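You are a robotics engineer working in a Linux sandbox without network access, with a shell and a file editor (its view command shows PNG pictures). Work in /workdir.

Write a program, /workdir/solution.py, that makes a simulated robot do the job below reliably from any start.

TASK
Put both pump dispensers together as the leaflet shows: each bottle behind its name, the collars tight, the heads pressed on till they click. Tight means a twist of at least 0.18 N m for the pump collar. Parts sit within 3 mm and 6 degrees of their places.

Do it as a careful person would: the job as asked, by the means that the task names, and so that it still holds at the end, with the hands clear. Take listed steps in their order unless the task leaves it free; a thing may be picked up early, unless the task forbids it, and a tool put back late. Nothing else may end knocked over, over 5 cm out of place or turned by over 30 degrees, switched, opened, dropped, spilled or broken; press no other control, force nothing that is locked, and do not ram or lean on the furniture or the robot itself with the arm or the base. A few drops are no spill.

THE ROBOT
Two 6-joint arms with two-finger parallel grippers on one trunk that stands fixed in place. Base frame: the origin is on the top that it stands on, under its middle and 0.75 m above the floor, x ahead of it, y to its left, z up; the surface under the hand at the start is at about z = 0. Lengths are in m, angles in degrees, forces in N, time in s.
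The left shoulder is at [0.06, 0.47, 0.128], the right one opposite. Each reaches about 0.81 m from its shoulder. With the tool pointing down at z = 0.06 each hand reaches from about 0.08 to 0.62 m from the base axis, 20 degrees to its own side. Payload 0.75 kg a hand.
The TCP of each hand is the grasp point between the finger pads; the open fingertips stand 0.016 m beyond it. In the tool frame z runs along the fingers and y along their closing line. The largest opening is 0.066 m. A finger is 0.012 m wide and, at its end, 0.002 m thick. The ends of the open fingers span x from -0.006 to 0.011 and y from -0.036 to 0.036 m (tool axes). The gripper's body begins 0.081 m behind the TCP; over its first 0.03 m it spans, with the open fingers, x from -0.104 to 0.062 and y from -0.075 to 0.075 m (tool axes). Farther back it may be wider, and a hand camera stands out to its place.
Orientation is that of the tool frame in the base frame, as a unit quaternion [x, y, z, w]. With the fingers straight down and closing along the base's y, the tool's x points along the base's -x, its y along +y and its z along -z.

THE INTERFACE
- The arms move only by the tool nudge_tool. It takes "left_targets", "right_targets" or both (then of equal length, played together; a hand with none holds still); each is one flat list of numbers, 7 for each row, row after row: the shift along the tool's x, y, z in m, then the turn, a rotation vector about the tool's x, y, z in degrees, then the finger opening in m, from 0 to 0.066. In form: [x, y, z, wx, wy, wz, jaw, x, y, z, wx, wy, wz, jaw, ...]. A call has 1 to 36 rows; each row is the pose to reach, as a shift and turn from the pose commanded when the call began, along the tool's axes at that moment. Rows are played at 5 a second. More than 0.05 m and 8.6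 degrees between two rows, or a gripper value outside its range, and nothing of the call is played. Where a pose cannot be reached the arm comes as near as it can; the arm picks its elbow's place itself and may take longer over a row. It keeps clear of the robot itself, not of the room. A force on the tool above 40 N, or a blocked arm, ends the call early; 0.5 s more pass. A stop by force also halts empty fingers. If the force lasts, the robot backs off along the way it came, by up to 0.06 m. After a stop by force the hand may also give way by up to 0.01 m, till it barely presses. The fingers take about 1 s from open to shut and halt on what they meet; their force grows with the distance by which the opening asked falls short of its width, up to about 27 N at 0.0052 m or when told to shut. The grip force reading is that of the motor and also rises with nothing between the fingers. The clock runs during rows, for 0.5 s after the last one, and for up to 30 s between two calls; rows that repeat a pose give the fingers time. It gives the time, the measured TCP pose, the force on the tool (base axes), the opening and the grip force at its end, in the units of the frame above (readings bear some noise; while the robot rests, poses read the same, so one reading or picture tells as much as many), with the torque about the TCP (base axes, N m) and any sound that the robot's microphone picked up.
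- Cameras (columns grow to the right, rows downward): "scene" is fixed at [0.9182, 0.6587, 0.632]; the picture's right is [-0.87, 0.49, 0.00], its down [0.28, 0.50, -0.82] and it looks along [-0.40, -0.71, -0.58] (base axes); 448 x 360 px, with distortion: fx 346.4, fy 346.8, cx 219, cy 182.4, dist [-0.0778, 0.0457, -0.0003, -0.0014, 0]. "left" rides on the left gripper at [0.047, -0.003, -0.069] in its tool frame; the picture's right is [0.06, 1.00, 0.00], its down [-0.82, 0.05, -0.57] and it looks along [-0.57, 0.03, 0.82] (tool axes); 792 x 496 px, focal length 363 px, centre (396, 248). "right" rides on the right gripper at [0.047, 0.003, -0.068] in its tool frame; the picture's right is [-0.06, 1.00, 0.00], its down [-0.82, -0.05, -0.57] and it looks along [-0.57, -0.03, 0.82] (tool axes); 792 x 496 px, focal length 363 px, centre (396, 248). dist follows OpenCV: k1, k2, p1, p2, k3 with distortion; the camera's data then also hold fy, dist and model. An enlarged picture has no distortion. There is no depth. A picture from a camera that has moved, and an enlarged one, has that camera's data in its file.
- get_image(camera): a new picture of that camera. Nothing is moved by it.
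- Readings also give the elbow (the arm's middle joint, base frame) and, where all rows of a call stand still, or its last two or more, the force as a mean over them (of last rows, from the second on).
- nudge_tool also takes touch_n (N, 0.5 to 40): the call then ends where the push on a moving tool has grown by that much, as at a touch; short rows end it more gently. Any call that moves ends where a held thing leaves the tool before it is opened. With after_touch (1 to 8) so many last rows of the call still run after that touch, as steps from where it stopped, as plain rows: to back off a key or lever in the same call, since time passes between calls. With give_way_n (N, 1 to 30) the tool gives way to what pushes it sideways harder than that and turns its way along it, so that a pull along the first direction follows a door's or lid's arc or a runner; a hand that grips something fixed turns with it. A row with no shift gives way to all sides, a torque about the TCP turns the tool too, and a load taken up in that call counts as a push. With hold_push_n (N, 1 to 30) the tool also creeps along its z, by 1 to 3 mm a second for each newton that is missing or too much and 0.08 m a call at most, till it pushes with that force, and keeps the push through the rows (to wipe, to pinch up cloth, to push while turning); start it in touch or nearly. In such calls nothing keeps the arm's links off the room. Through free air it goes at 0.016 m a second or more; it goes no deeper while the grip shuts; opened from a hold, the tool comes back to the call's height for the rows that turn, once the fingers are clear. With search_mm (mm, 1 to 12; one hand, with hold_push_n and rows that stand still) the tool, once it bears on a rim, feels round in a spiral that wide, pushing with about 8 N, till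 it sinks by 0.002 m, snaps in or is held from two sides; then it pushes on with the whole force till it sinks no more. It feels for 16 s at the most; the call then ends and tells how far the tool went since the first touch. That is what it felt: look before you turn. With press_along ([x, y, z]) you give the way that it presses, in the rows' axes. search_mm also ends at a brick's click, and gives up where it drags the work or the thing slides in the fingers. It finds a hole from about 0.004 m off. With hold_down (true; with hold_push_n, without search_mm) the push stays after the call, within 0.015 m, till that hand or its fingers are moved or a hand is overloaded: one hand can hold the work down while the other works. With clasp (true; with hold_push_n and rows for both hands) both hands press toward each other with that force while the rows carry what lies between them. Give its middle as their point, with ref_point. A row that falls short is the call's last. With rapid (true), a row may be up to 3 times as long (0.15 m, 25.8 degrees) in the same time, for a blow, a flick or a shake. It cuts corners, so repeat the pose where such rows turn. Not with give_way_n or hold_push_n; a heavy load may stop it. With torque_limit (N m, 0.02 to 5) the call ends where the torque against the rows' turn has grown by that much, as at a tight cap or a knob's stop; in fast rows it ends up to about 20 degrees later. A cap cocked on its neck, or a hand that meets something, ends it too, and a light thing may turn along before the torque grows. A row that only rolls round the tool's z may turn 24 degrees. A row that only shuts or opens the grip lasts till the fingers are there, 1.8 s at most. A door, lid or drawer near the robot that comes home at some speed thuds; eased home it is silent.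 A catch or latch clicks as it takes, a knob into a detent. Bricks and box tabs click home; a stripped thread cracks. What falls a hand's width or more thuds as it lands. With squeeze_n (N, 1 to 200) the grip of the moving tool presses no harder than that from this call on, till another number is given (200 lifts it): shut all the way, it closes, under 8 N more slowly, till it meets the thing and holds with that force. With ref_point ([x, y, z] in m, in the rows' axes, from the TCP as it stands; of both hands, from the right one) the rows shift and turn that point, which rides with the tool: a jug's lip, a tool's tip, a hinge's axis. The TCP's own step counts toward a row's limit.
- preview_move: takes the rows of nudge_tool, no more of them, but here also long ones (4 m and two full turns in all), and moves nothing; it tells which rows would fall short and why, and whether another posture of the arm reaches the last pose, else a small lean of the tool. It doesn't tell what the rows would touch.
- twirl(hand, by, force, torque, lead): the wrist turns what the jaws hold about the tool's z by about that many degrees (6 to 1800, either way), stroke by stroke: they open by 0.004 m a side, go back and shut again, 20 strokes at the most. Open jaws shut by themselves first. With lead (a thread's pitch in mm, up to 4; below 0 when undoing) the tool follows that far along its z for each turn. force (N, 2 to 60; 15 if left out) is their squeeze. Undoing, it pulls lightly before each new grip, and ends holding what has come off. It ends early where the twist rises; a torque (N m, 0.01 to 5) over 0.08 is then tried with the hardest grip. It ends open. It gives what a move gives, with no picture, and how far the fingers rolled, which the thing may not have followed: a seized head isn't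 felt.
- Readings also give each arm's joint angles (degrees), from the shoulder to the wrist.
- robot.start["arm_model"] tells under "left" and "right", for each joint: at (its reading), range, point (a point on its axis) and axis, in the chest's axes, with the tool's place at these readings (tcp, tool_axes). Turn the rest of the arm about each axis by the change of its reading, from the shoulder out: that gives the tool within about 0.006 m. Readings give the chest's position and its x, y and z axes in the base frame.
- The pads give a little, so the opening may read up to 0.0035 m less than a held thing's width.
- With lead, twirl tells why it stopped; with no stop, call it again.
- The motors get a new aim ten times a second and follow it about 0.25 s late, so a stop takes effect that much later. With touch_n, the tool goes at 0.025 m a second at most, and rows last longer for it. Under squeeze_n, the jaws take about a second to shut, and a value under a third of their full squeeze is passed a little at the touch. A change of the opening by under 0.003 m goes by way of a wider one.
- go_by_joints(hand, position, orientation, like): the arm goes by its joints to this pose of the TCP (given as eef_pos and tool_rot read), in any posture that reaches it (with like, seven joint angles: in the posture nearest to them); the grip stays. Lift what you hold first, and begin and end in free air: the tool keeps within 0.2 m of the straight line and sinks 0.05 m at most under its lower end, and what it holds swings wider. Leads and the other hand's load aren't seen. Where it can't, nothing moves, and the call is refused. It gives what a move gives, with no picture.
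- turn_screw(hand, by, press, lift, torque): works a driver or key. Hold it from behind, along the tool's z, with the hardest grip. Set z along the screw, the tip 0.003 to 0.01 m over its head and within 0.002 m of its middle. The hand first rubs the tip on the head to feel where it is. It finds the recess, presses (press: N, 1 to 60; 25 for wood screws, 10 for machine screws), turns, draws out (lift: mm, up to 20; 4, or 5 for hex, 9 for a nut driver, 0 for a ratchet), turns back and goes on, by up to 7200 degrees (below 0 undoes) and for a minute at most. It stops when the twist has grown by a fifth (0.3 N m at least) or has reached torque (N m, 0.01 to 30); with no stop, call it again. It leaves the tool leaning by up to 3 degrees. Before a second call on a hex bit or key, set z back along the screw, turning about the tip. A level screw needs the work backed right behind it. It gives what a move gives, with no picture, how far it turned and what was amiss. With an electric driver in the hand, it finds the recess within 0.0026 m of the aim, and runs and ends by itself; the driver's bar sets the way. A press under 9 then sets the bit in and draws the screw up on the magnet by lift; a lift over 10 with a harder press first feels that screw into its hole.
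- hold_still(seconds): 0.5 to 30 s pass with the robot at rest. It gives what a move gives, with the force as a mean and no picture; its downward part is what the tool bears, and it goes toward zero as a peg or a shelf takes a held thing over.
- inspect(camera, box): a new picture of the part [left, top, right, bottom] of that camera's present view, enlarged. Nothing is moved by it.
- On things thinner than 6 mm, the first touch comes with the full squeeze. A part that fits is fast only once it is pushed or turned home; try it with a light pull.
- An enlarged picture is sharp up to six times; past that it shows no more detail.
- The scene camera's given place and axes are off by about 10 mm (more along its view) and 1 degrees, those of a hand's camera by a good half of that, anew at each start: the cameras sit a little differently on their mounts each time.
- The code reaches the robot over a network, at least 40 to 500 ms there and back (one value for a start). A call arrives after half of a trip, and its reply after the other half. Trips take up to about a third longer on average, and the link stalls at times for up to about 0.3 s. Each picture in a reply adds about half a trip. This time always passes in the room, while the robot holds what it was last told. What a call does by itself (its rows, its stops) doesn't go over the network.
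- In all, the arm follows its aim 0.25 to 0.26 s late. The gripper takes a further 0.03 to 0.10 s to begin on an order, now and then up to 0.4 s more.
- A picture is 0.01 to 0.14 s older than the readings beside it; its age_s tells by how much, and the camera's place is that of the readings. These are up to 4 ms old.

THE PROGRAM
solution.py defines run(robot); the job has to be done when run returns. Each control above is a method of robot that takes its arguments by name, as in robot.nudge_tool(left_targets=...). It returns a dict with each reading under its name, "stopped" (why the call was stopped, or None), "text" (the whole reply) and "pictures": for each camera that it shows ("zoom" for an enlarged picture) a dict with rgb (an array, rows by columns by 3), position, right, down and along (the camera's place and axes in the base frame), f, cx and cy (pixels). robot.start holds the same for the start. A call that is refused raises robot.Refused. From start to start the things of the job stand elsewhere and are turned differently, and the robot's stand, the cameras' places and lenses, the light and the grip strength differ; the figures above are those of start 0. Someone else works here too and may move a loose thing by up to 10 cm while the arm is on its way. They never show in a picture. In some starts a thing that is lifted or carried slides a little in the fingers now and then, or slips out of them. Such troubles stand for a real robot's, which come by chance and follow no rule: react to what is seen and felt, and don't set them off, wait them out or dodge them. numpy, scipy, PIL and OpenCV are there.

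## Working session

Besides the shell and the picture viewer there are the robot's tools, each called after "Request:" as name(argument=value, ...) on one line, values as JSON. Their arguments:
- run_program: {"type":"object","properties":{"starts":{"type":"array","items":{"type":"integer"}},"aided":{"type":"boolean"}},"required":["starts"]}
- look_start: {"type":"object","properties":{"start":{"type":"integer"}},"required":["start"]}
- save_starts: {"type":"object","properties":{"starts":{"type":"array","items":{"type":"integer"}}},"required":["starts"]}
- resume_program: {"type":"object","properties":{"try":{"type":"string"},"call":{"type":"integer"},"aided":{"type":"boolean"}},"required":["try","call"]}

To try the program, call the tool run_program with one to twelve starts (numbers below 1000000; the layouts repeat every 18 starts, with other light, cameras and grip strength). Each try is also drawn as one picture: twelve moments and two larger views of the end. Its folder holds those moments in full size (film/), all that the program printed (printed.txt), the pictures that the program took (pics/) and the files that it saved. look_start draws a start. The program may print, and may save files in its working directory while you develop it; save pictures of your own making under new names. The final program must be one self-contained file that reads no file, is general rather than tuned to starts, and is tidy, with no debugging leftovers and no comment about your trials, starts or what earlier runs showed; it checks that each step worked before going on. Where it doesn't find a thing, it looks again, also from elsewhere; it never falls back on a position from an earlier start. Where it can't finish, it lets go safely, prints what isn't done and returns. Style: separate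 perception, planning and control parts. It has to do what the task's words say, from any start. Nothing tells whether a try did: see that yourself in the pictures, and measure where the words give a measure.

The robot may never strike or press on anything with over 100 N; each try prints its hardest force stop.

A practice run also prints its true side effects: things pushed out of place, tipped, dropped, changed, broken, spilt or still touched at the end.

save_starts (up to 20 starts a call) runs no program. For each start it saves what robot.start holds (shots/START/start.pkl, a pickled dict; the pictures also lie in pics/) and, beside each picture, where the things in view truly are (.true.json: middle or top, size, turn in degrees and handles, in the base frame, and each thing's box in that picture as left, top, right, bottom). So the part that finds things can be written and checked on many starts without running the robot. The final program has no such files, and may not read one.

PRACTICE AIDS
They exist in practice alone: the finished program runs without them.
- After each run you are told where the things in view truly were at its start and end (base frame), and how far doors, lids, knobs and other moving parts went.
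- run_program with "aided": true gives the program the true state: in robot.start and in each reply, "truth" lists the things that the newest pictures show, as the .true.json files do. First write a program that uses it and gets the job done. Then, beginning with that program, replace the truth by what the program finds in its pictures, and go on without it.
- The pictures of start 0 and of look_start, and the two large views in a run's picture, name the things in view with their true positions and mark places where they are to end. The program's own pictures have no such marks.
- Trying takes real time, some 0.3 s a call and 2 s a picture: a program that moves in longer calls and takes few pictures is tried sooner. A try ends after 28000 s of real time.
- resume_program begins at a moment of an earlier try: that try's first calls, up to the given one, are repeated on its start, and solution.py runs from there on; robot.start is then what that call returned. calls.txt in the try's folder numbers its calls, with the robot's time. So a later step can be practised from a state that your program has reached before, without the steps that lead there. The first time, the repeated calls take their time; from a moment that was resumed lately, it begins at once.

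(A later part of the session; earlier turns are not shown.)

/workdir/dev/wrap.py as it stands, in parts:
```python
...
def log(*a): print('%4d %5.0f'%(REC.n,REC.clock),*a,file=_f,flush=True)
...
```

Request:
run_program(starts=[29,33,39,40,42,44,46,48,49,50,52,53], aided=true)

```text
start 29: the program ran to its end; ended at 433 s after 229 calls; force stops 0; side effects: pumps ball1 is still touched; picture: runs/021_start29/film.png
truly, at the start (base frame, m): dispenser holder middle [0.522, -0.065, 0.019], turned 88.0 degrees; soap bottle middle [0.449, -0.347, 0.06], turned 90.0 degrees; neck seal middle [0.439, -0.247, 0.013], turned -90.0 degrees; pump barrel middle [0.534, -0.347, 0.062], turned -90.0 degrees; valve ball middle [0.509, -0.247, 0.027], turned -90.0 degrees; pump spring middle [0.584, -0.247, 0.021], turned -90.0 degrees; pump piston middle [0.604, -0.347, 0.03], turned -90.0 degrees; hand rub bottle middle [0.417, 0.293, 0.06], turned 90.0 degrees; neck seal middle [0.407, 0.193, 0.013], turned -90.0 degrees; pump barrel middle [0.502, 0.293, 0.062], turned -90.0 degrees; pump piston middle [0.572, 0.293, 0.03], turned -90.0 degrees; pump collar middle [0.666, -0.247, 0.022], turned -90.0 degrees; pump head middle [0.678, -0.347, 0.019], turned 90.0 degrees; pump collar middle [0.634, 0.193, 0.022], turned -90.0 degrees; pump head middle [0.646, 0.293, 0.019], turned 90.0 degrees; dispenser leaflet middle [0.194, -0.074, 0.133], turned 81.0 degrees
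truly, at the end (base frame, m): dispenser holder middle [0.432, 0.001, 0.019], turned 92.0 degrees; soap bottle middle [0.434, -0.045, 0.064], turned 92.0 degrees; neck seal middle [0.433, -0.046, 0.115], turned -88.0 degrees; pump barrel middle [0.433, -0.046, 0.076], turned -60.0 degrees; pump spring middle [0.584, -0.247, 0.021], turned -90.0 degrees; pump piston middle [0.604, -0.347, 0.03], turned -90.0 degrees; hand rub bottle middle [0.43, 0.047, 0.064], turned 93.0 degrees; neck seal middle [0.43, 0.048, 0.115], turned -57.0 degrees; pump barrel middle [0.429, 0.048, 0.076], turned -119.0 degrees; valve ball middle [0.449, 0.29, 0.247], turned -82.0 degrees; pump spring middle [0.552, 0.193, 0.021], turned -90.0 degrees; pump piston middle [0.572, 0.293, 0.03], turned -90.0 degrees; pump collar middle [0.666, -0.247, 0.022], turned -90.0 degrees; pump head middle [0.678, -0.347, 0.019], turned 90.0 degrees; pump collar middle [0.634, 0.193, 0.022], turned -90.0 degrees; pump head middle [0.646, 0.293, 0.019], turned 90.0 degrees
tion.py", line 1380, in go
    raise Trouble(f"the {self.side} arm does not reach that far")
<run_path>.Trouble: the left arm does not reach that far

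start 33: the program ran to its end; ended at 1968 s after 1021 calls; force stops 0; side effects: none; picture: runs/021_start33/film.png
truly, at the start (base frame, m): dispenser holder middle [0.614, -0.045, 0.019], turned 96.0 degrees; soap bottle middle [0.452, -0.338, 0.06], turned 88.0 degrees; neck seal middle [0.446, -0.237, 0.013], turned -92.0 degrees; pump barrel middle [0.537, -0.341, 0.062], turned -92.0 degrees; valve ball middle [0.516, -0.24, 0.027], turned -92.0 degrees; pump spring middle [0.591, -0.243, 0.021], turned -92.0 degrees; pump piston middle [0.607, -0.343, 0.03], turned -92.0 degrees; hand rub bottle middle [0.425, 0.28, 0.06], turned 108.0 degrees; neck seal middle [0.447, 0.182, 0.013], turned -72.0 degrees; pump barrel middle [0.506, 0.307, 0.062], turned -72.0 degrees; pump spring middle [0.585, 0.228, 0.021], turned -72.0 degrees; pump piston middle [0.572, 0.329, 0.03], turned -72.0 degrees; pump collar middle [0.673, -0.246, 0.022], turned -92.0 degrees; pump head middle [0.681, -0.346, 0.019], turned 88.0 degrees; pump collar middle [0.663, 0.253, 0.022], turned -72.0 degrees; pump head middle [0.642, 0.352, 0.019], turned 108.0 degrees
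truly, at the end (base frame, m): dispenser holder middle [0.583, -0.042, 0.019], turned 92.0 degrees; soap bottle middle [0.585, -0.088, 0.064], turned 91.0 degrees; valve ball middle [0.585, -0.088, 0.085], turned -10.0 degrees; pump piston middle [0.586, -0.088, 0.139], turned -65.0 degrees; hand rub bottle middle [0.58, 0.003, 0.064], turned 92.0 degrees; neck seal middle [0.58, 0.004, 0.115], turned -89.0 degrees; pump piston middle [0.582, 0.003, 0.139], turned -118.0 degrees; pump collar middle [0.585, -0.088, 0.119], turned -80.0 degrees; pump head middle [0.604, -0.087, 0.162], turned 90.0 degrees; pump collar middle [0.58, 0.003, 0.119], turned -108.0 degrees; pump head middle [0.6, 0.002, 0.162], turned 88.0 degrees; hand rub pump board middle [0.54, 0.266, 0.042], turned 108.0 degrees; soap pump board middle [0.559, -0.292, 0.042], turned 88.0 degrees; napkin middle [0.383, -0.464, 0.02], its own corners [[0.359, -0.443, 0.001], [0.495, -0.436, 0.02], [0.465, -0.482, 0.064], [0.242, -0.484, 0.006]], 21% lying open; checked towel middle [0.346, 0.5, 0.023], its own corners [[0.341, 0.494, 0.001], [0.275, 0.428, 0.006], [0.381, 0.494, 0.03], [0.477, 0.477, 0.001]], 20% lying open; dispenser leaflet middle [0.193, -0.034, 0.133], turned 99.0 degrees

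start 39: the program ran to its end; ended at 1770 s after 978 calls; force stops 0; side effects: none; picture: runs/021_start39/film.png
truly, at the start (base frame, m): dispenser holder middle [0.619, -0.003, 0.019], turned 108.0 degrees; soap bottle middle [0.447, -0.327, 0.06], turned 88.0 degrees; neck seal middle [0.441, -0.227, 0.013], turned -92.0 degrees; pump barrel middle [0.532, -0.33, 0.062], turned -92.0 degrees; valve ball middle [0.511, -0.229, 0.027], turned -92.0 degrees; pump spring middle [0.586, -0.232, 0.021], turned -92.0 degrees; pump piston middle [0.602, -0.333, 0.03], turned -92.0 degrees; hand rub bottle middle [0.447, 0.368, 0.06], turned 89.0 degrees; neck seal middle [0.436, 0.268, 0.013], turned -91.0 degrees; pump barrel middle [0.532, 0.367, 0.062], turned -91.0 degrees; valve ball middle [0.506, 0.267, 0.027], turned -91.0 degrees; pump spring middle [0.581, 0.266, 0.021], turned -91.0 degrees; pump piston middle [0.602, 0.366, 0.03], turned -91.0 degrees; pump collar middle [0.668, -0.235, 0.022], turned -92.0 degrees; pump head middle [0.676, -0.336, 0.019], turned 88.0 degrees; pump collar middle [0.663, 0.265, 0.022], turned -91.0 degrees
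truly, at the end (base frame, m): dispenser holder middle [0.598, 0.0, 0.019], turned 97.0 degrees; soap bottle middle [0.603, -0.045, 0.064], turned 97.0 degrees; neck seal middle [0.603, -0.046, 0.115], turned -75.0 degrees; valve ball middle [0.604, -0.046, 0.085], turned -66.0 degrees; hand rub bottle middle [0.593, 0.046, 0.064], turned 98.0 degrees; pump piston middle [0.594, 0.046, 0.139], turned -172.0 degrees; pump collar middle [0.603, -0.045, 0.119], turned -73.0 degrees; pump head middle [0.621, -0.04, 0.162], turned 97.0 degrees; pump collar middle [0.593, 0.046, 0.119], turned -126.0 degrees; pump head middle [0.613, 0.049, 0.161], turned 97.0 degrees; hand rub pump board middle [0.551, 0.316, 0.042], turned 89.0 degrees; soap pump board middle [0.554, -0.281, 0.042], turned 88.0 degrees; napkin middle [0.383, -0.464, 0.02], its own corners [[0.359, -0.443, 0.001], [0.495, -0.436, 0.02], [0.465, -0.482, 0.064], [0.242, -0.484, 0.006]], 21% lying open; checked towel middle [0.346, 0.5, 0.023], its own corners [[0.341, 0.494, 0.001], [0.275, 0.428, 0.006], [0.381, 0.494, 0.03], [0.477, 0.477, 0.001]], 20% lying open; dispenser leaflet middle [0.205, 0.051, 0.133], turned 98.0 degrees

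start 40: the program ran to its end; ended at 1611 s after 976 calls; force stops 0; side effects: none; picture: runs/021_start40/film.png
truly, at the start (base frame, m): dispenser holder middle [0.532, 0.038, 0.019], turned 88.0 degrees; soap bottle middle [0.439, -0.333, 0.06], turned 92.0 degrees; neck seal middle [0.426, -0.234, 0.013], turned -88.0 degrees; pump barrel middle [0.524, -0.331, 0.062], turned -88.0 degrees; valve ball middle [0.496, -0.232, 0.027], turned -88.0 degrees; pump spring middle [0.571, -0.229, 0.021], turned -88.0 degrees; pump piston middle [0.594, -0.328, 0.03], turned -88.0 degrees; hand rub bottle middle [0.422, 0.336, 0.06], turned 89.0 degrees; neck seal middle [0.409, 0.236, 0.013], turned -91.0 degrees; pump barrel middle [0.507, 0.333, 0.062], turned -91.0 degrees; pump spring middle [0.554, 0.232, 0.021], turned -91.0 degrees; pump piston middle [0.577, 0.332, 0.03], turned -91.0 degrees; pump collar middle [0.653, -0.227, 0.022], turned -88.0 degrees; pump head middle [0.668, -0.326, 0.019], turned 92.0 degrees; pump collar middle [0.636, 0.23, 0.022], turned -91.0 degrees; pump head middle [0.651, 0.33, 0.019], turned 89.0 degrees
truly, at the end (base frame, m): dispenser holder middle [0.488, 0.025, 0.019], turned 91.0 degrees; soap bottle middle [0.49, -0.021, 0.064], turned 91.0 degrees; pump piston middle [0.491, -0.021, 0.139], turned -4.0 degrees; hand rub bottle middle [0.487, 0.07, 0.064], turned 91.0 degrees; neck seal middle [0.488, 0.07, 0.115], turned -60.0 degrees; pump piston middle [0.488, 0.07, 0.139], turned -176.0 degrees; pump collar middle [0.49, -0.021, 0.119], turned -67.0 degrees; pump head middle [0.51, -0.021, 0.161], turned 91.0 degrees; pump collar middle [0.487, 0.07, 0.119], turned -130.0 degrees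; pump head middle [0.504, 0.068, 0.163], turned 88.0 degrees; hand rub pump board middle [0.526, 0.283, 0.042], turned 89.0 degrees; soap pump board middle [0.543, -0.28, 0.042], turned 92.0 degrees; napkin middle [0.383, -0.464, 0.02], its own corners [[0.359, -0.443, 0.001], [0.495, -0.436, 0.02], [0.465, -0.482, 0.064], [0.242, -0.484, 0.006]], 21% lying open; checked towel middle [0.346, 0.5, 0.023], its own corners [[0.341, 0.494, 0.001], [0.275, 0.428, 0.006], [0.381, 0.494, 0.03], [0.477, 0.477, 0.001]], 20% lying open; dispenser leaflet middle [0.218, -0.043, 0.133], turned 98.0 degrees

start 42: the program ran to its end; ended at 1763 s after 923 calls; force stops 0; side effects: none; picture: runs/021_start42/film.png
truly, at the start (base frame, m): dispenser holder middle [0.432, 0.022, 0.019], turned 120.0 degrees; soap bottle middle [0.455, -0.352, 0.06], turned 91.0 degrees; neck seal middle [0.444, -0.252, 0.013], turned -89.0 degrees; pump barrel middle [0.54, -0.351, 0.062], turned -89.0 degrees; pump spring middle [0.589, -0.25, 0.021], turned -89.0 degrees; pump piston middle [0.61, -0.35, 0.03], turned -89.0 degrees; hand rub bottle middle [0.442, 0.326, 0.06], turned 89.0 degrees; neck seal middle [0.431, 0.226, 0.013], turned -91.0 degrees; pump barrel middle [0.527, 0.325, 0.062], turned -91.0 degrees; valve ball middle [0.501, 0.225, 0.027], turned -91.0 degrees; pump spring middle [0.576, 0.224, 0.021], turned -91.0 degrees; pump piston middle [0.597, 0.324, 0.03], turned -91.0 degrees; pump collar middle [0.671, -0.249, 0.022], turned -89.0 degrees; pump head middle [0.684, -0.349, 0.019], turned 91.0 degrees; pump collar middle [0.658, 0.223, 0.022], turned -91.0 degrees; pump head middle [0.671, 0.323, 0.019], turned 89.0 degrees
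truly, at the end (base frame, m): dispenser holder middle [0.453, -0.005, 0.019], turned 107.0 degrees; soap bottle middle [0.466, -0.049, 0.064], turned 108.0 degrees; neck seal middle [0.466, -0.048, 0.115], turned -47.0 degrees; pump piston middle [0.467, -0.049, 0.139], turned 2.0 degrees; hand rub bottle middle [0.439, 0.039, 0.064], turned 107.0 degrees; neck seal middle [0.439, 0.038, 0.115], turned -100.0 degrees; pump piston middle [0.44, 0.039, 0.139], turned -106.0 degrees; pump collar middle [0.466, -0.049, 0.119], turned -52.0 degrees; pump head middle [0.482, -0.045, 0.163], turned 107.0 degrees; pump collar middle [0.439, 0.039, 0.119], turned -112.0 degrees; pump head middle [0.456, 0.045, 0.162], turned 107.0 degrees; hand rub pump board middle [0.547, 0.275, 0.042], turned 89.0 degrees; soap pump board middle [0.559, -0.301, 0.042], turned 91.0 degrees; napkin middle [0.383, -0.464, 0.02], its own corners [[0.359, -0.443, 0.001], [0.495, -0.436, 0.02], [0.465, -0.482, 0.064], [0.242, -0.484, 0.006]], 21% lying open; checked towel middle [0.346, 0.5, 0.023], its own corners [[0.341, 0.494, 0.001], [0.275, 0.428, 0.006], [0.381, 0.494, 0.03], [0.477, 0.477, 0.001]], 20% lying open; dispenser leaflet middle [0.194, 0.016, 0.133], turned 100.0 degrees

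start 44: the program ran to its end; ended at 1917 s after 989 calls; force stops 0; side effects: none; picture: runs/021_start44/film.png
truly, at the start (base frame, m): dispenser holder middle [0.502, 0.001, 0.019], turned 84.0 degrees; soap bottle middle [0.452, -0.32, 0.06], turned 90.0 degrees; neck seal middle [0.442, -0.22, 0.013], turned -90.0 degrees; pump barrel middle [0.537, -0.321, 0.062], turned -90.0 degrees; valve ball middle [0.512, -0.22, 0.027], turned -90.0 degrees; pump spring middle [0.587, -0.221, 0.021], turned -90.0 degrees; pump piston middle [0.607, -0.321, 0.03], turned -90.0 degrees; hand rub bottle middle [0.427, 0.304, 0.06], turned 83.0 degrees; neck seal middle [0.405, 0.206, 0.013], turned -97.0 degrees; pump barrel middle [0.511, 0.294, 0.062], turned -97.0 degrees; valve ball middle [0.474, 0.197, 0.027], turned -97.0 degrees; pump spring middle [0.549, 0.188, 0.021], turned -97.0 degrees; pump piston middle [0.581, 0.285, 0.03], turned -97.0 degrees; pump collar middle [0.669, -0.221, 0.022], turned -90.0 degrees; pump head middle [0.68, -0.321, 0.019], turned 90.0 degrees; pump collar middle [0.63, 0.178, 0.022], turned -97.0 degrees
truly, at the end (base frame, m): dispenser holder middle [0.48, -0.004, 0.019], turned 89.0 degrees; soap bottle middle [0.48, -0.05, 0.064], turned 89.0 degrees; neck seal middle [0.479, -0.05, 0.115], turned -71.0 degrees; pump piston middle [0.48, -0.05, 0.139], turned -73.0 degrees; hand rub bottle middle [0.48, 0.041, 0.064], turned 89.0 degrees; neck seal middle [0.48, 0.041, 0.115], turned -39.0 degrees; valve ball middle [0.479, 0.041, 0.085], turned -75.0 degrees; pump piston middle [0.481, 0.041, 0.139], turned -28.0 degrees; pump collar middle [0.48, -0.05, 0.119], turned -70.0 degrees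; pump head middle [0.496, -0.052, 0.163], turned 86.0 degrees; pump collar middle [0.48, 0.041, 0.119], turned -123.0 degrees; pump head middle [0.5, 0.041, 0.161], turned 91.0 degrees; hand rub pump board middle [0.525, 0.242, 0.042], turned 83.0 degrees; soap pump board middle [0.557, -0.271, 0.042], turned 90.0 degrees; napkin middle [0.383, -0.464, 0.02], its own corners [[0.359, -0.443, 0.001], [0.495, -0.436, 0.02], [0.465, -0.482, 0.064], [0.242, -0.484, 0.006]], 21% lying open; checked towel middle [0.346, 0.5, 0.023], its own corners [[0.341, 0.494, 0.001], [0.275, 0.428, 0.006], [0.381, 0.494, 0.03], [0.477, 0.477, 0.001]], 20% lying open

start 46: the program ran to its end; ended at 1868 s after 964 calls; force stops 0; side effects: none; picture: runs/021_start46/film.png
truly, at the start (base frame, m): dispenser holder middle [0.506, -0.009, 0.019], turned 76.0 degrees; soap bottle middle [0.436, -0.311, 0.06], turned 88.0 degrees; neck seal middle [0.431, -0.21, 0.013], turned -92.0 degrees; pump barrel middle [0.521, -0.314, 0.062], turned -92.0 degrees; valve ball middle [0.501, -0.213, 0.027], turned -92.0 degrees; pump spring middle [0.576, -0.216, 0.021], turned -92.0 degrees; pump piston middle [0.591, -0.317, 0.03], turned -92.0 degrees; hand rub bottle middle [0.437, 0.296, 0.06], turned 98.0 degrees; neck seal middle [0.441, 0.195, 0.013], turned -82.0 degrees; pump barrel middle [0.522, 0.307, 0.062], turned -82.0 degrees; pump spring middle [0.585, 0.215, 0.021], turned -82.0 degrees; pump piston middle [0.591, 0.317, 0.03], turned -82.0 degrees; pump collar middle [0.657, -0.22, 0.022], turned -92.0 degrees; pump head middle [0.665, -0.32, 0.019], turned 88.0 degrees; pump collar middle [0.666, 0.226, 0.022], turned -82.0 degrees; pump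 head middle [0.664, 0.327, 0.019], turned 98.0 degrees
truly, at the end (base frame, m): dispenser holder middle [0.482, -0.007, 0.019], turned 86.0 degrees; soap bottle middle [0.48, -0.053, 0.064], turned 86.0 degrees; neck seal middle [0.48, -0.052, 0.115], turned -93.0 degrees; valve ball middle [0.48, -0.053, 0.085], turned -90.0 degrees; pump piston middle [0.481, -0.052, 0.139], turned -77.0 degrees; hand rub bottle middle [0.485, 0.038, 0.064], turned 87.0 degrees; neck seal middle [0.485, 0.038, 0.115], turned -92.0 degrees; pump piston middle [0.486, 0.038, 0.139], turned -44.0 degrees; pump collar middle [0.48, -0.053, 0.119], turned -75.0 degrees; pump head middle [0.497, -0.053, 0.163], turned 86.0 degrees; pump collar middle [0.485, 0.038, 0.119], turned -116.0 degrees; pump head middle [0.502, 0.037, 0.162], turned 87.0 degrees; soap pump board middle [0.543, -0.265, 0.042], turned 88.0 degrees; hand rub pump board middle [0.548, 0.261, 0.042], turned 98.0 degrees; napkin middle [0.383, -0.464, 0.02], its own corners [[0.359, -0.443, 0.001], [0.495, -0.436, 0.02], [0.465, -0.482, 0.064], [0.242, -0.484, 0.006]], 21% lying open; checked towel middle [0.346, 0.5, 0.023], its own corners [[0.341, 0.494, 0.001], [0.275, 0.428, 0.006], [0.381, 0.494, 0.03], [0.477, 0.477, 0.001]], 20% lying open

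start 48: the program ran to its end; ended at 1778 s after 923 calls; force stops 0; side effects: none; picture: runs/021_start48/film.png
truly, at the start (base frame, m): dispenser holder middle [0.455, -0.012, 0.019], turned 111.0 degrees; soap bottle middle [0.443, -0.314, 0.06], turned 85.0 degrees; neck seal middle [0.441, -0.213, 0.013], turned -95.0 degrees; pump barrel middle [0.528, -0.321, 0.062], turned -95.0 degrees; valve ball middle [0.511, -0.219, 0.027], turned -95.0 degrees; pump spring middle [0.586, -0.225, 0.021], turned -95.0 degrees; pump piston middle [0.598, -0.326, 0.03], turned -95.0 degrees; hand rub bottle middle [0.425, 0.305, 0.06], turned 97.0 degrees; neck seal middle [0.427, 0.204, 0.013], turned -83.0 degrees; pump barrel middle [0.509, 0.315, 0.062], turned -83.0 degrees; pump collar middle [0.668, -0.232, 0.022], turned -95.0 degrees; pump head middle [0.671, -0.333, 0.019], turned 85.0 degrees; pump collar middle [0.652, 0.231, 0.022], turned -83.0 degrees; pump head middle [0.652, 0.332, 0.019], turned 97.0 degrees; dispenser leaflet middle [0.215, -0.038, 0.133], turned 81.0 degrees; checked towel middle [0.346, 0.5, 0.023], its own corners [[0.341, 0.494, 0.001], [0.275, 0.428, 0.006], [0.381, 0.494, 0.03], [0.477, 0.477, 0.001]], 20% lying open
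truly, at the end (base frame, m): dispenser holder middle [0.448, -0.008, 0.019], turned 99.0 degrees; soap bottle middle [0.456, -0.054, 0.064], turned 101.0 degrees; neck seal middle [0.456, -0.054, 0.115], turned -70.0 degrees; hand rub bottle middle [0.441, 0.036, 0.064], turned 99.0 degrees; neck seal middle [0.441, 0.036, 0.115], turned -88.0 degrees; valve ball middle [0.441, 0.035, 0.085], turned -87.0 degrees; pump piston middle [0.442, 0.036, 0.139], turned -33.0 degrees; pump collar middle [0.456, -0.054, 0.119], turned -65.0 degrees; pump head middle [0.476, -0.051, 0.161], turned 100.0 degrees; pump collar middle [0.441, 0.036, 0.119], turned -112.0 degrees; pump head middle [0.458, 0.038, 0.163], turned 99.0 degrees; hand rub pump board middle [0.535, 0.268, 0.042], turned 97.0 degrees; soap pump board middle [0.552, -0.272, 0.042], turned 85.0 degrees; napkin middle [0.383, -0.464, 0.02], its own corners [[0.359, -0.443, 0.001], [0.495, -0.436, 0.02], [0.465, -0.482, 0.064], [0.242, -0.484, 0.006]], 21% lying open; checked towel middle [0.346, 0.5, 0.023], its own corners [[0.341, 0.494, 0.001], [0.275, 0.428, 0.006], [0.381, 0.494, 0.03], [0.477, 0.477, 0.001]], 20% lying open; dispenser leaflet middle [0.215, -0.038, 0.133], turned 81.0 degrees

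start 49: the program ran to its end; ended at 1703 s after 952 calls; force stops 0; side effects: none; picture: runs/021_start49/film.png
truly, at the start (base frame, m): dispenser holder middle [0.593, -0.055, 0.019], turned 106.0 degrees; soap bottle middle [0.452, -0.353, 0.06], turned 92.0 degrees; neck seal middle [0.439, -0.253, 0.013], turned -88.0 degrees; pump barrel middle [0.537, -0.351, 0.062], turned -88.0 degrees; pump piston middle [0.607, -0.349, 0.03], turned -88.0 degrees; hand rub bottle middle [0.411, 0.328, 0.06], turned 92.0 degrees; neck seal middle [0.404, 0.228, 0.013], turned -88.0 degrees; pump barrel middle [0.496, 0.331, 0.062], turned -88.0 degrees; pump spring middle [0.549, 0.233, 0.021], turned -88.0 degrees; pump piston middle [0.565, 0.334, 0.03], turned -88.0 degrees; pump collar middle [0.666, -0.247, 0.022], turned -88.0 degrees; pump head middle [0.68, -0.347, 0.019], turned 92.0 degrees; pump collar middle [0.631, 0.236, 0.022], turned -88.0 degrees; pump head middle [0.639, 0.336, 0.019], turned 92.0 degrees; dispenser leaflet middle [0.234, -0.108, 0.133], turned 86.0 degrees; checked towel middle [0.346, 0.5, 0.023], its own corners [[0.341, 0.494, 0.001], [0.275, 0.428, 0.006], [0.38, 0.494, 0.03], [0.477, 0.478, 0.001]], 20% lying open
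truly, at the end (base frame, m): dispenser holder middle [0.561, -0.046, 0.019], turned 97.0 degrees; soap bottle middle [0.567, -0.092, 0.064], turned 96.0 degrees; neck seal middle [0.567, -0.092, 0.115], turned -65.0 degrees; valve ball middle [0.567, -0.092, 0.085], turned -48.0 degrees; pump piston middle [0.568, -0.09, 0.14], turned 5.0 degrees; hand rub bottle middle [0.555, -0.002, 0.064], turned 97.0 degrees; neck seal middle [0.555, -0.002, 0.115], turned -33.0 degrees; pump barrel middle [0.555, -0.001, 0.075], turned -115.0 degrees; valve ball middle [0.555, -0.001, 0.085], turned -101.0 degrees; pump spring middle [0.555, -0.001, 0.104], turned -104.0 degrees; pump piston middle [0.556, -0.001, 0.139], turned -108.0 degrees; pump collar middle [0.567, -0.092, 0.119], turned -62.0 degrees; pump head middle [0.584, -0.085, 0.163], turned 99.0 degrees; pump collar middle [0.555, -0.002, 0.119], turned -115.0 degrees; pump head middle [0.573, 0.001, 0.162], turned 98.0 degrees; hand rub pump board middle [0.517, 0.282, 0.042], turned 92.0 degrees

start 50: the program ran to its end; ended at 1651 s after 937 calls; force stops 0; side effects: none; picture: runs/021_start50/film.png
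truly, at the start (base frame, m): dispenser holder middle [0.619, -0.062, 0.019], turned 80.0 degrees; soap bottle middle [0.443, -0.334, 0.06], turned 87.0 degrees; neck seal middle [0.438, -0.234, 0.013], turned -93.0 degrees; pump barrel middle [0.528, -0.338, 0.062], turned -93.0 degrees; valve ball middle [0.508, -0.237, 0.027], turned -93.0 degrees; pump spring middle [0.583, -0.241, 0.021], turned -93.0 degrees; pump piston middle [0.598, -0.341, 0.03], turned -93.0 degrees; hand rub bottle middle [0.444, 0.357, 0.06], turned 80.0 degrees; neck seal middle [0.417, 0.261, 0.013], turned -100.0 degrees; pump barrel middle [0.527, 0.343, 0.062], turned -100.0 degrees; pump spring middle [0.56, 0.236, 0.021], turned -100.0 degrees; pump piston middle [0.596, 0.331, 0.03], turned -100.0 degrees; pump collar middle [0.665, -0.245, 0.022], turned -93.0 degrees; pump head middle [0.672, -0.345, 0.019], turned 87.0 degrees; pump collar middle [0.641, 0.222, 0.022], turned -100.0 degrees; pump head middle [0.669, 0.319, 0.019], turned 80.0 degrees
truly, at the end (base frame, m): dispenser holder middle [0.6, -0.06, 0.019], turned 91.0 degrees; soap bottle middle [0.602, -0.106, 0.064], turned 90.0 degrees; neck seal middle [0.602, -0.106, 0.115], turned -79.0 degrees; valve ball middle [0.602, -0.106, 0.085], turned -67.0 degrees; pump piston middle [0.602, -0.106, 0.139], turned -74.0 degrees; hand rub bottle middle [0.598, -0.015, 0.064], turned 91.0 degrees; pump piston middle [0.599, -0.014, 0.139], turned -102.0 degrees; pump collar middle [0.602, -0.106, 0.119], turned -70.0 degrees; pump head middle [0.617, -0.106, 0.163], turned 90.0 degrees; pump collar middle [0.598, -0.015, 0.119], turned -131.0 degrees; pump head middle [0.615, -0.013, 0.162], turned 92.0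 degrees; hand rub pump board middle [0.539, 0.29, 0.042], turned 80.0 degrees; soap pump board middle [0.55, -0.289, 0.042], turned 87.0 degrees; napkin middle [0.383, -0.464, 0.02], its own corners [[0.359, -0.443, 0.001], [0.495, -0.436, 0.02], [0.465, -0.482, 0.064], [0.242, -0.484, 0.006]], 21% lying open; checked towel middle [0.346, 0.5, 0.023], its own corners [[0.341, 0.494, 0.001], [0.275, 0.428, 0.006], [0.381, 0.494, 0.03], [0.477, 0.477, 0.001]], 20% lying open; dispenser leaflet middle [0.208, -0.059, 0.133], turned 82.0 degrees

start 52: the program ran to its end; ended at 1625 s after 896 calls; force stops 0; side effects: none; picture: runs/021_start52/film.png
truly, at the start (base frame, m): dispenser holder middle [0.547, 0.015, 0.019], turned 90.0 degrees; soap bottle middle [0.453, -0.344, 0.06], turned 92.0 degrees; neck seal middle [0.438, -0.244, 0.013], turned -88.0 degrees; pump barrel middle [0.538, -0.34, 0.062], turned -88.0 degrees; valve ball middle [0.508, -0.241, 0.027], turned -88.0 degrees; pump spring middle [0.583, -0.238, 0.021], turned -88.0 degrees; pump piston middle [0.607, -0.337, 0.03], turned -88.0 degrees; hand rub bottle middle [0.43, 0.301, 0.06], turned 93.0 degrees; neck seal middle [0.426, 0.201, 0.013], turned -87.0 degrees; pump barrel middle [0.515, 0.306, 0.062], turned -87.0 degrees; valve ball middle [0.496, 0.204, 0.027], turned -87.0 degrees; pump spring middle [0.57, 0.209, 0.021], turned -87.0 degrees; pump piston middle [0.585, 0.309, 0.03], turned -87.0 degrees; pump collar middle [0.665, -0.235, 0.022], turned -88.0 degrees; pump head middle [0.681, -0.334, 0.019], turned 92.0 degrees; pump collar middle [0.652, 0.213, 0.022], turned -87.0 degrees
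truly, at the end (base frame, m): dispenser holder middle [0.517, 0.012, 0.019], turned 92.0 degrees; soap bottle middle [0.518, -0.034, 0.064], turned 90.0 degrees; neck seal middle [0.518, -0.034, 0.115], turned -92.0 degrees; valve ball middle [0.518, -0.035, 0.085], turned -86.0 degrees; pump piston middle [0.519, -0.034, 0.139], turned -6.0 degrees; hand rub bottle middle [0.515, 0.058, 0.064], turned 92.0 degrees; neck seal middle [0.514, 0.058, 0.115], turned -88.0 degrees; valve ball middle [0.515, 0.059, 0.085], turned -100.0 degrees; pump piston middle [0.515, 0.058, 0.139], turned -99.0 degrees; pump collar middle [0.518, -0.034, 0.119], turned -72.0 degrees; pump head middle [0.536, -0.033, 0.162], turned 90.0 degrees; pump collar middle [0.515, 0.058, 0.119], turned -122.0 degrees; pump head middle [0.531, 0.057, 0.163], turned 88.0 degrees; hand rub pump board middle [0.538, 0.257, 0.042], turned 93.0 degrees; soap pump board middle [0.555, -0.289, 0.042], turned 92.0 degrees; napkin middle [0.383, -0.464, 0.02], its own corners [[0.359, -0.443, 0.001], [0.495, -0.436, 0.02], [0.465, -0.482, 0.064], [0.242, -0.484, 0.006]], 21% lying open

start 53: the program ran to its end; ended at 1545 s after 920 calls; force stops 0; side effects: none; picture: runs/021_start53/film.png
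truly, at the start (base frame, m): dispenser holder middle [0.535, -0.008, 0.019], turned 92.0 degrees; soap bottle middle [0.462, -0.327, 0.06], turned 92.0 degrees; neck seal middle [0.448, -0.227, 0.013], turned -88.0 degrees; pump barrel middle [0.547, -0.324, 0.062], turned -88.0 degrees; valve ball middle [0.518, -0.225, 0.027], turned -88.0 degrees; pump spring middle [0.593, -0.222, 0.021], turned -88.0 degrees; pump piston middle [0.617, -0.321, 0.03], turned -88.0 degrees; hand rub bottle middle [0.416, 0.314, 0.06], turned 91.0 degrees; pump barrel middle [0.501, 0.316, 0.062], turned -89.0 degrees; pump piston middle [0.571, 0.318, 0.03], turned -89.0 degrees; pump collar middle [0.675, -0.219, 0.022], turned -88.0 degrees; pump head middle [0.69, -0.319, 0.019], turned 92.0 degrees; pump collar middle [0.635, 0.219, 0.022], turned -89.0 degrees; pump head middle [0.644, 0.319, 0.019], turned 91.0 degrees; dispenser leaflet middle [0.205, -0.059, 0.133], turned 84.0 degrees; checked towel middle [0.346, 0.5, 0.023], its own corners [[0.341, 0.494, 0.001], [0.275, 0.428, 0.006], [0.381, 0.494, 0.03], [0.477, 0.477, 0.001]], 20% lying open
truly, at the end (base frame, m): dispenser holder middle [0.504, -0.004, 0.019], turned 93.0 degrees; soap bottle middle [0.506, -0.05, 0.064], turned 91.0 degrees; neck seal middle [0.506, -0.05, 0.115], turned -67.0 degrees; pump piston middle [0.507, -0.05, 0.139], turned -71.0 degrees; hand rub bottle middle [0.501, 0.041, 0.064], turned 93.0 degrees; neck seal middle [0.5, 0.041, 0.115], turned -28.0 degrees; pump barrel middle [0.5, 0.04, 0.075], turned -123.0 degrees; valve ball middle [0.501, 0.04, 0.085], turned -115.0 degrees; pump spring middle [0.5, 0.04, 0.104], turned -119.0 degrees; pump piston middle [0.503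, 0.04, 0.139], turned -118.0 degrees; pump collar middle [0.506, -0.05, 0.119], turned -70.0 degrees; pump head middle [0.523, -0.05, 0.163], turned 91.0 degrees; pump collar middle [0.501, 0.041, 0.119], turned -120.0 degrees; pump head middle [0.522, 0.04, 0.161], turned 91.0 degrees; hand rub pump board middle [0.522, 0.267, 0.042], turned 91.0 degrees; soap pump board middle [0.565, -0.273, 0.042], turned 92.0 degrees
```

```bash
cd /workdir/dev; cat > rep.py <<'E'
import sys,glob,re,numpy as np,collections
np.set_printoptions(precision=1,suppress=True,linewidth=220)
T=collections.defaultdict(list); H={}
for d in sorted(glob.glob(f'/workdir/runs/{sys.argv[1]}_*')):
    R={'right':[],'left':[]}; W=None
    for l in open(d+'/log.txt'):
        if 'WELD' in l: W=dict(zip(R,map(int,re.findall(r'(\d)\)?[,}]',l))))
        if 'HELD' in l: held=np.array(re.findall(r'-?\d+\.\d*',l.split('HELD')[1])[:6],float)
        if 'REPORT' in l: w=l.split(); R[w[3]].append((w[4],np.array(w[5:],float),held if w[4] not in('late','wait') else None))
    for s,r in R.items():
        if not r: continue
        key=(d[-2:],s[0],W[s]); H[key]={'first':r[0][1]}
        for i,(n,v,h) in enumerate(r):
            if n not in('late','wait') and i+2<len(r) and r[i+2][0]=='late': T[n.rstrip('S')].append((key,n[-1]=='S',v,r[i+1][1],r[i+2][1],h)); H[key][n.rstrip('S')]=r[i+2][1]
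for n,t in T.items():
    print(n.ljust(12),'p now',''.join('%d'%min(x[2][6],9) for x in t),'late',''.join('%d'%min(x[4][6],9) for x in t),'soft',''.join('%d'%x[1] for x in t),'head wy held/now/wait/late',np.mean([[x[5][4],x[2][4],x[3][4],x[4][4]] for x in t],0),'p late %.1f'%np.mean([x[4][6] for x in t]))
for s in(0,1): print('soft',s,np.mean([[x[2][6],x[4][6]] for t in T.values() for x in t if x[1]==s],0))
for w in(0,4): print('weld',w,np.mean([[x[2][6],x[4][6],x[4][7],x[4][4]] for t in T.values() for x in t if x[0][2]==w],0),'first',[int(v['first'][6]) for k,v in H.items() if k[2]==w],np.array([v['first'][4] for k,v in H.items() if k[2]==w]))
for k,v in H.items(): print(*k,' '.join('%s %d/%.1f'%(n[:7],v[n][6],v[n][4]) for n in ['first',*T] if n in v))
E
python3 rep.py 021; for d in ../runs/021*; do grep -H "TROUBLE\|heard: thud\|out of reach" $d/log.txt | grep -v "torque grew" | cut -c13-170; done
```

```text
stay         p now 6165513213211032128123 late 6166513223111032119223 soft 1011000010010110000010 head wy held/now/wait/late [-2.9 -0.1 -0.   0.3] p late 2.8
plain        p now 6265716298628532409538 late 6366717298628534409638 soft 0000010111010010010001 head wy held/now/wait/late [0.  2.9 2.9 3.4] p late 5.1
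twist        p now 6256723224212132219228 late 6257723224111032219228 soft 1011111110001110001011 head wy held/now/wait/late [-2.   0.4  0.5  0.8] p late 3.3
lift         p now 5165513213121231213113 late 5168613213111231213213 soft 1111100010001101100100 head wy held/now/wait/late [-1.   0.2  0.2  0.8] p late 2.6
tip          p now 6157704267111831109118 late 6157714288111832109228 soft 0100110101000110110001 head wy held/now/wait/late [-1.   1.3  1.3  1.8] p late 4.0
mirrorstay   p now 6264723113212033223115 late 6164713113211033223116 soft 1000111010001000110101 head wy held/now/wait/late [-5.1 -0.5 -0.5 -0.2] p late 2.6
mirror       p now 3164723223122130129018 late 3155723223121131129128 soft 0110010010001110011011 head wy held/now/wait/late [-2.   0.2  0.1  0.5] p late 3.0
mirrorpress  p now 3048723223032133229123 late 3048723223021133229123 soft 0000111010010011011110 head wy held/now/wait/late [-2.   0.9  0.9  1.1] p late 2.9
soft 0 [2.9 3.1]
soft 1 [3.5 3.5]
weld 0 [3.5 3.5 2.7 1.1] first [2, 5, 7, 4, 3, 1, 2, 3, 2, 3, 2] [ 0.4  3.   5.7 -0.2  0.5 -0.2 -0.2  0.3 -0.8  2.4  0.9]
weld 4 [2.9 3.1 2.  1. ] first [6, 5, 0, 3, 4, 0, 2, 1, 1, 2, 4] [ 5.2  2.7  0.1  1.   2.1  0.4  1.3 -0.9  1.5  0.5  1.6]
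33 r 4 first 6/5.2 stay 6/5.6 plain 6/5.4 twist 6/5.8 lift 5/4.4 tip 6/5.2 mirrors 6/6.4 mirror 3/2.4 mirrorp 3/3.3
33 l 0 first 2/0.4 stay 1/-2.6 plain 3/0.8 twist 2/-1.9 lift 1/-0.6 tip 1/-0.9 mirrors 1/-2.3 mirror 1/-1.8 mirrorp 0/-1.2
39 r 0 first 5/3.0 stay 6/3.3 plain 6/3.3 twist 5/4.9 lift 6/4.0 tip 5/2.9 mirrors 6/3.6 mirror 5/3.0 mirrorp 4/5.3
39 l 4 first 5/2.7 stay 6/4.7 plain 6/4.0 twist 7/5.7 lift 8/5.5 tip 7/5.1 mirrors 4/2.1 mirror 5/3.1 mirrorp 8/6.2
40 r 0 first 7/5.7 stay 5/3.9 plain 7/5.7 twist 7/5.6 lift 6/3.6 tip 7/5.8 mirrors 7/6.6 mirror 7/7.1 mirrorp 7/8.1
40 l 4 first 0/0.1 stay 1/-1.0 plain 1/-0.4 twist 2/-1.5 lift 1/-0.5 tip 1/-0.4 mirrors 1/-1.5 mirror 2/-1.7 mirrorp 2/-1.1
42 r 0 first 4/-0.2 stay 3/-0.5 plain 7/2.0 twist 3/-1.1 lift 3/0.0 tip 4/0.1 mirrors 3/-0.4 mirror 3/-0.5 mirrorp 3/-1.0
42 l 4 first 3/1.0 stay 2/-1.8 plain 2/1.5 twist 2/-0.5 lift 2/0.2 tip 2/-0.6 mirrors 1/-0.8 mirror 2/-0.8 mirrorp 2/0.3
44 r 4 first 4/2.1 stay 2/-0.2 plain 9/6.3 twist 2/-0.6 lift 1/0.1 tip 8/5.6 mirrors 1/-2.2 mirror 2/0.2 mirrorp 2/0.1
44 l 0 first 3/0.5 stay 3/-0.1 plain 8/7.2 twist 4/1.4 lift 3/0.7 tip 8/4.6 mirrors 3/-0.6 mirror 3/0.7 mirrorp 3/1.6
46 r 4 first 0/0.4 stay 1/-1.5 plain 6/5.5 twist 1/-0.9 lift 1/0.0 tip 1/-0.8 mirrors 2/0.6 mirror 1/-1.1 mirrorp 0/0.9
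46 l 0 first 1/-0.2 stay 1/0.3 plain 2/0.8 twist 1/-1.1 lift 1/-0.3 tip 1/-0.3 mirrors 1/-1.9 mirror 2/-1.5 mirrorp 2/0.1
48 r 4 first 2/1.3 stay 1/-0.6 plain 8/6.4 twist 1/-0.9 lift 1/0.1 tip 1/0.5 mirrors 1/-3.1 mirror 1/-0.9 mirrorp 1/-0.1
48 l 0 first 2/-0.2 stay 0/-1.8 plain 5/2.7 twist 0/-1.7 lift 2/0.4 tip 8/5.8 mirrors 0/-3.1 mirror 1/-1.2 mirrorp 1/-0.4
49 r 0 first 3/0.3 stay 3/-0.4 plain 3/-1.6 twist 3/-1.0 lift 3/0.4 tip 3/-1.0 mirrors 3/-1.6 mirror 3/-0.7 mirrorp 3/-0.9
49 l 4 first 1/-0.9 stay 2/-2.7 plain 4/2.4 twist 2/-2.0 lift 1/-1.6 tip 2/-0.3 mirrors 3/-3.0 mirror 1/-0.6 mirrorp 3/-2.3
50 r 4 first 1/1.5 stay 1/-0.6 plain 4/2.9 twist 2/-0.3 lift 2/-0.4 tip 1/-0.2 mirrors 2/-1.0 mirror 1/-0.9 mirrorp 2/-0.2
50 l 0 first 2/-0.8 stay 1/-1.8 plain 0/-0.1 twist 1/-2.0 lift 1/-1.0 tip 0/-1.3 mirrors 2/-2.0 mirror 2/-2.1 mirrorp 2/-1.0
52 r 0 first 3/2.4 stay 9/5.5 plain 9/5.8 twist 9/6.7 lift 3/1.3 tip 9/5.3 mirrors 3/1.0 mirror 9/5.6 mirrorp 9/6.9
52 l 4 first 2/0.5 stay 2/-0.4 plain 6/4.5 twist 2/-2.4 lift 2/-0.7 tip 2/-0.1 mirrors 1/-3.3 mirror 1/-0.4 mirrorp 1/-1.2
53 r 0 first 2/0.9 stay 2/-1.4 plain 3/2.5 twist 2/-1.1 lift 1/0.3 tip 2/-0.2 mirrors 1/-0.2 mirror 2/-0.9 mirrorp 2/0.5
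53 l 4 first 4/1.6 stay 3/1.0 plain 8/6.3 twist 8/5.7 lift 3/1.0 tip 8/5.2 mirrors 6/2.6 mirror 8/4.1 mirrorp 3/1.0
start29/log.txt: 216   401 TROUBLE the left arm does not reach that far
start29/log.txt: 220   410 TROUBLE the left arm does not reach that far
start29/log.txt: 224   420 TROUBLE the left arm does not reach that far
start29/log.txt: 226   426 TROUBLE the left arm does not reach that far
start29/log.txt: 228   430 TROUBLE the left arm does not reach that far
start29/log.txt: 230   433 TROUBLE the left arm does not reach that far
start33/log.txt:  43    81 TROUBLE the holder has moved
start33/log.txt:  54   109 TROUBLE the holder has moved
start33/log.txt:  65   138 TROUBLE the holder has moved
start33/log.txt:  76   166 TROUBLE the holder has moved
start44/log.txt: 352   599 TROUBLE the collar does not go in
start49/log.txt: 332   520 TROUBLE the collar does not go in
```

```bash
cd /workdir/dev && grep -A22 "plan_grip left ball" ../runs/021_start29/log.txt | cut -c1-190
```

```text
 206   384 plan_grip left ball tilt 22 swerve 0 
 208   388 locate see_part ball [476.4 193.7 z19.8 y-0.3 l0.0] sc 0.68 n 45 TRUE(477 193 z21..33 y-180 l0) 
 210   390 locate see_part ball [476.3 193.2 z20.0 y-0.3 l0.0] sc 0.69 n 41 TRUE(477 193 z21..33 y-180 l0) 
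 212   394 settle reach_for 2  [ 0.    0.9  -0.05  0.53  0.22  0.08]
 216   401 see_held held ball [425.3 48.0 z154.1 y-17.9 l23.9] sc 0.68 n 23 TRUE(427 47 z152..167 y-197 l11) at [ 4.37 -0.18 10.05] gap 10.4 
 216   401 locate see_holder holder (430.7 1.4 -0.6 y2.4 l0.5) sc 0.52 n 363 TRUE(432 1 z0..38 y2 l0) 
 216   401 match_fitted guide barrel [427.5 48.6 z21.7 y2.4 l1.0] sc 0.73 n 182 TRUE(429 48 z22..129 y-209 l0) 
 216   401 TROUBLE the left arm does not reach that far
 220   410 see_held held ball [421.8 53.1 z138.6 y-18.6 l34.2] sc 0.58 n 45 TRUE(429 45 z146..162 y-199 l18) at [14.78 -0.01 19.97] gap 10.4 
 220   410 locate see_holder holder (430.8 1.8 0.6 y2.1 l0.1) sc 0.54 n 377 TRUE(432 1 z0..38 y2 l0) 
 220   410 match_fitted guide barrel [426.7 49.1 z22.3 y2.1 l2.0] sc 0.67 n 157 TRUE(429 48 z22..129 y-209 l0) 
 220   410 TROUBLE the left arm does not reach that far
 224   420 see_held held ball [442.3 29.6 z157.7 y-18.3 l64.8] sc 0.59 n 24 TRUE(442 31 z156..171 y-197 l15) at [ 1.74 -0.09 14.73] gap 10.4 
 224   420 locate see_holder holder (431.2 1.8 0.4 y1.9 l0.2) sc 0.55 n 336 TRUE(432 1 z0..38 y2 l0) 
 224   420 match_fitted guide barrel [427.8 48.7 z22.4 y1.9 l0.4] sc 0.84 n 91 TRUE(429 48 z22..129 y-209 l0) 
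 224   420 TROUBLE the left arm does not reach that far
 226   426 TROUBLE the left arm does not reach that far
 228   430 TROUBLE the left arm does not reach that far
 230   433 TROUBLE the left arm does not reach that far
 230   433 Traceback (most recent call last):
  File "solution.py", line 1933, in run
    try: main(robot)
         ~~~~^^^^^^^
```

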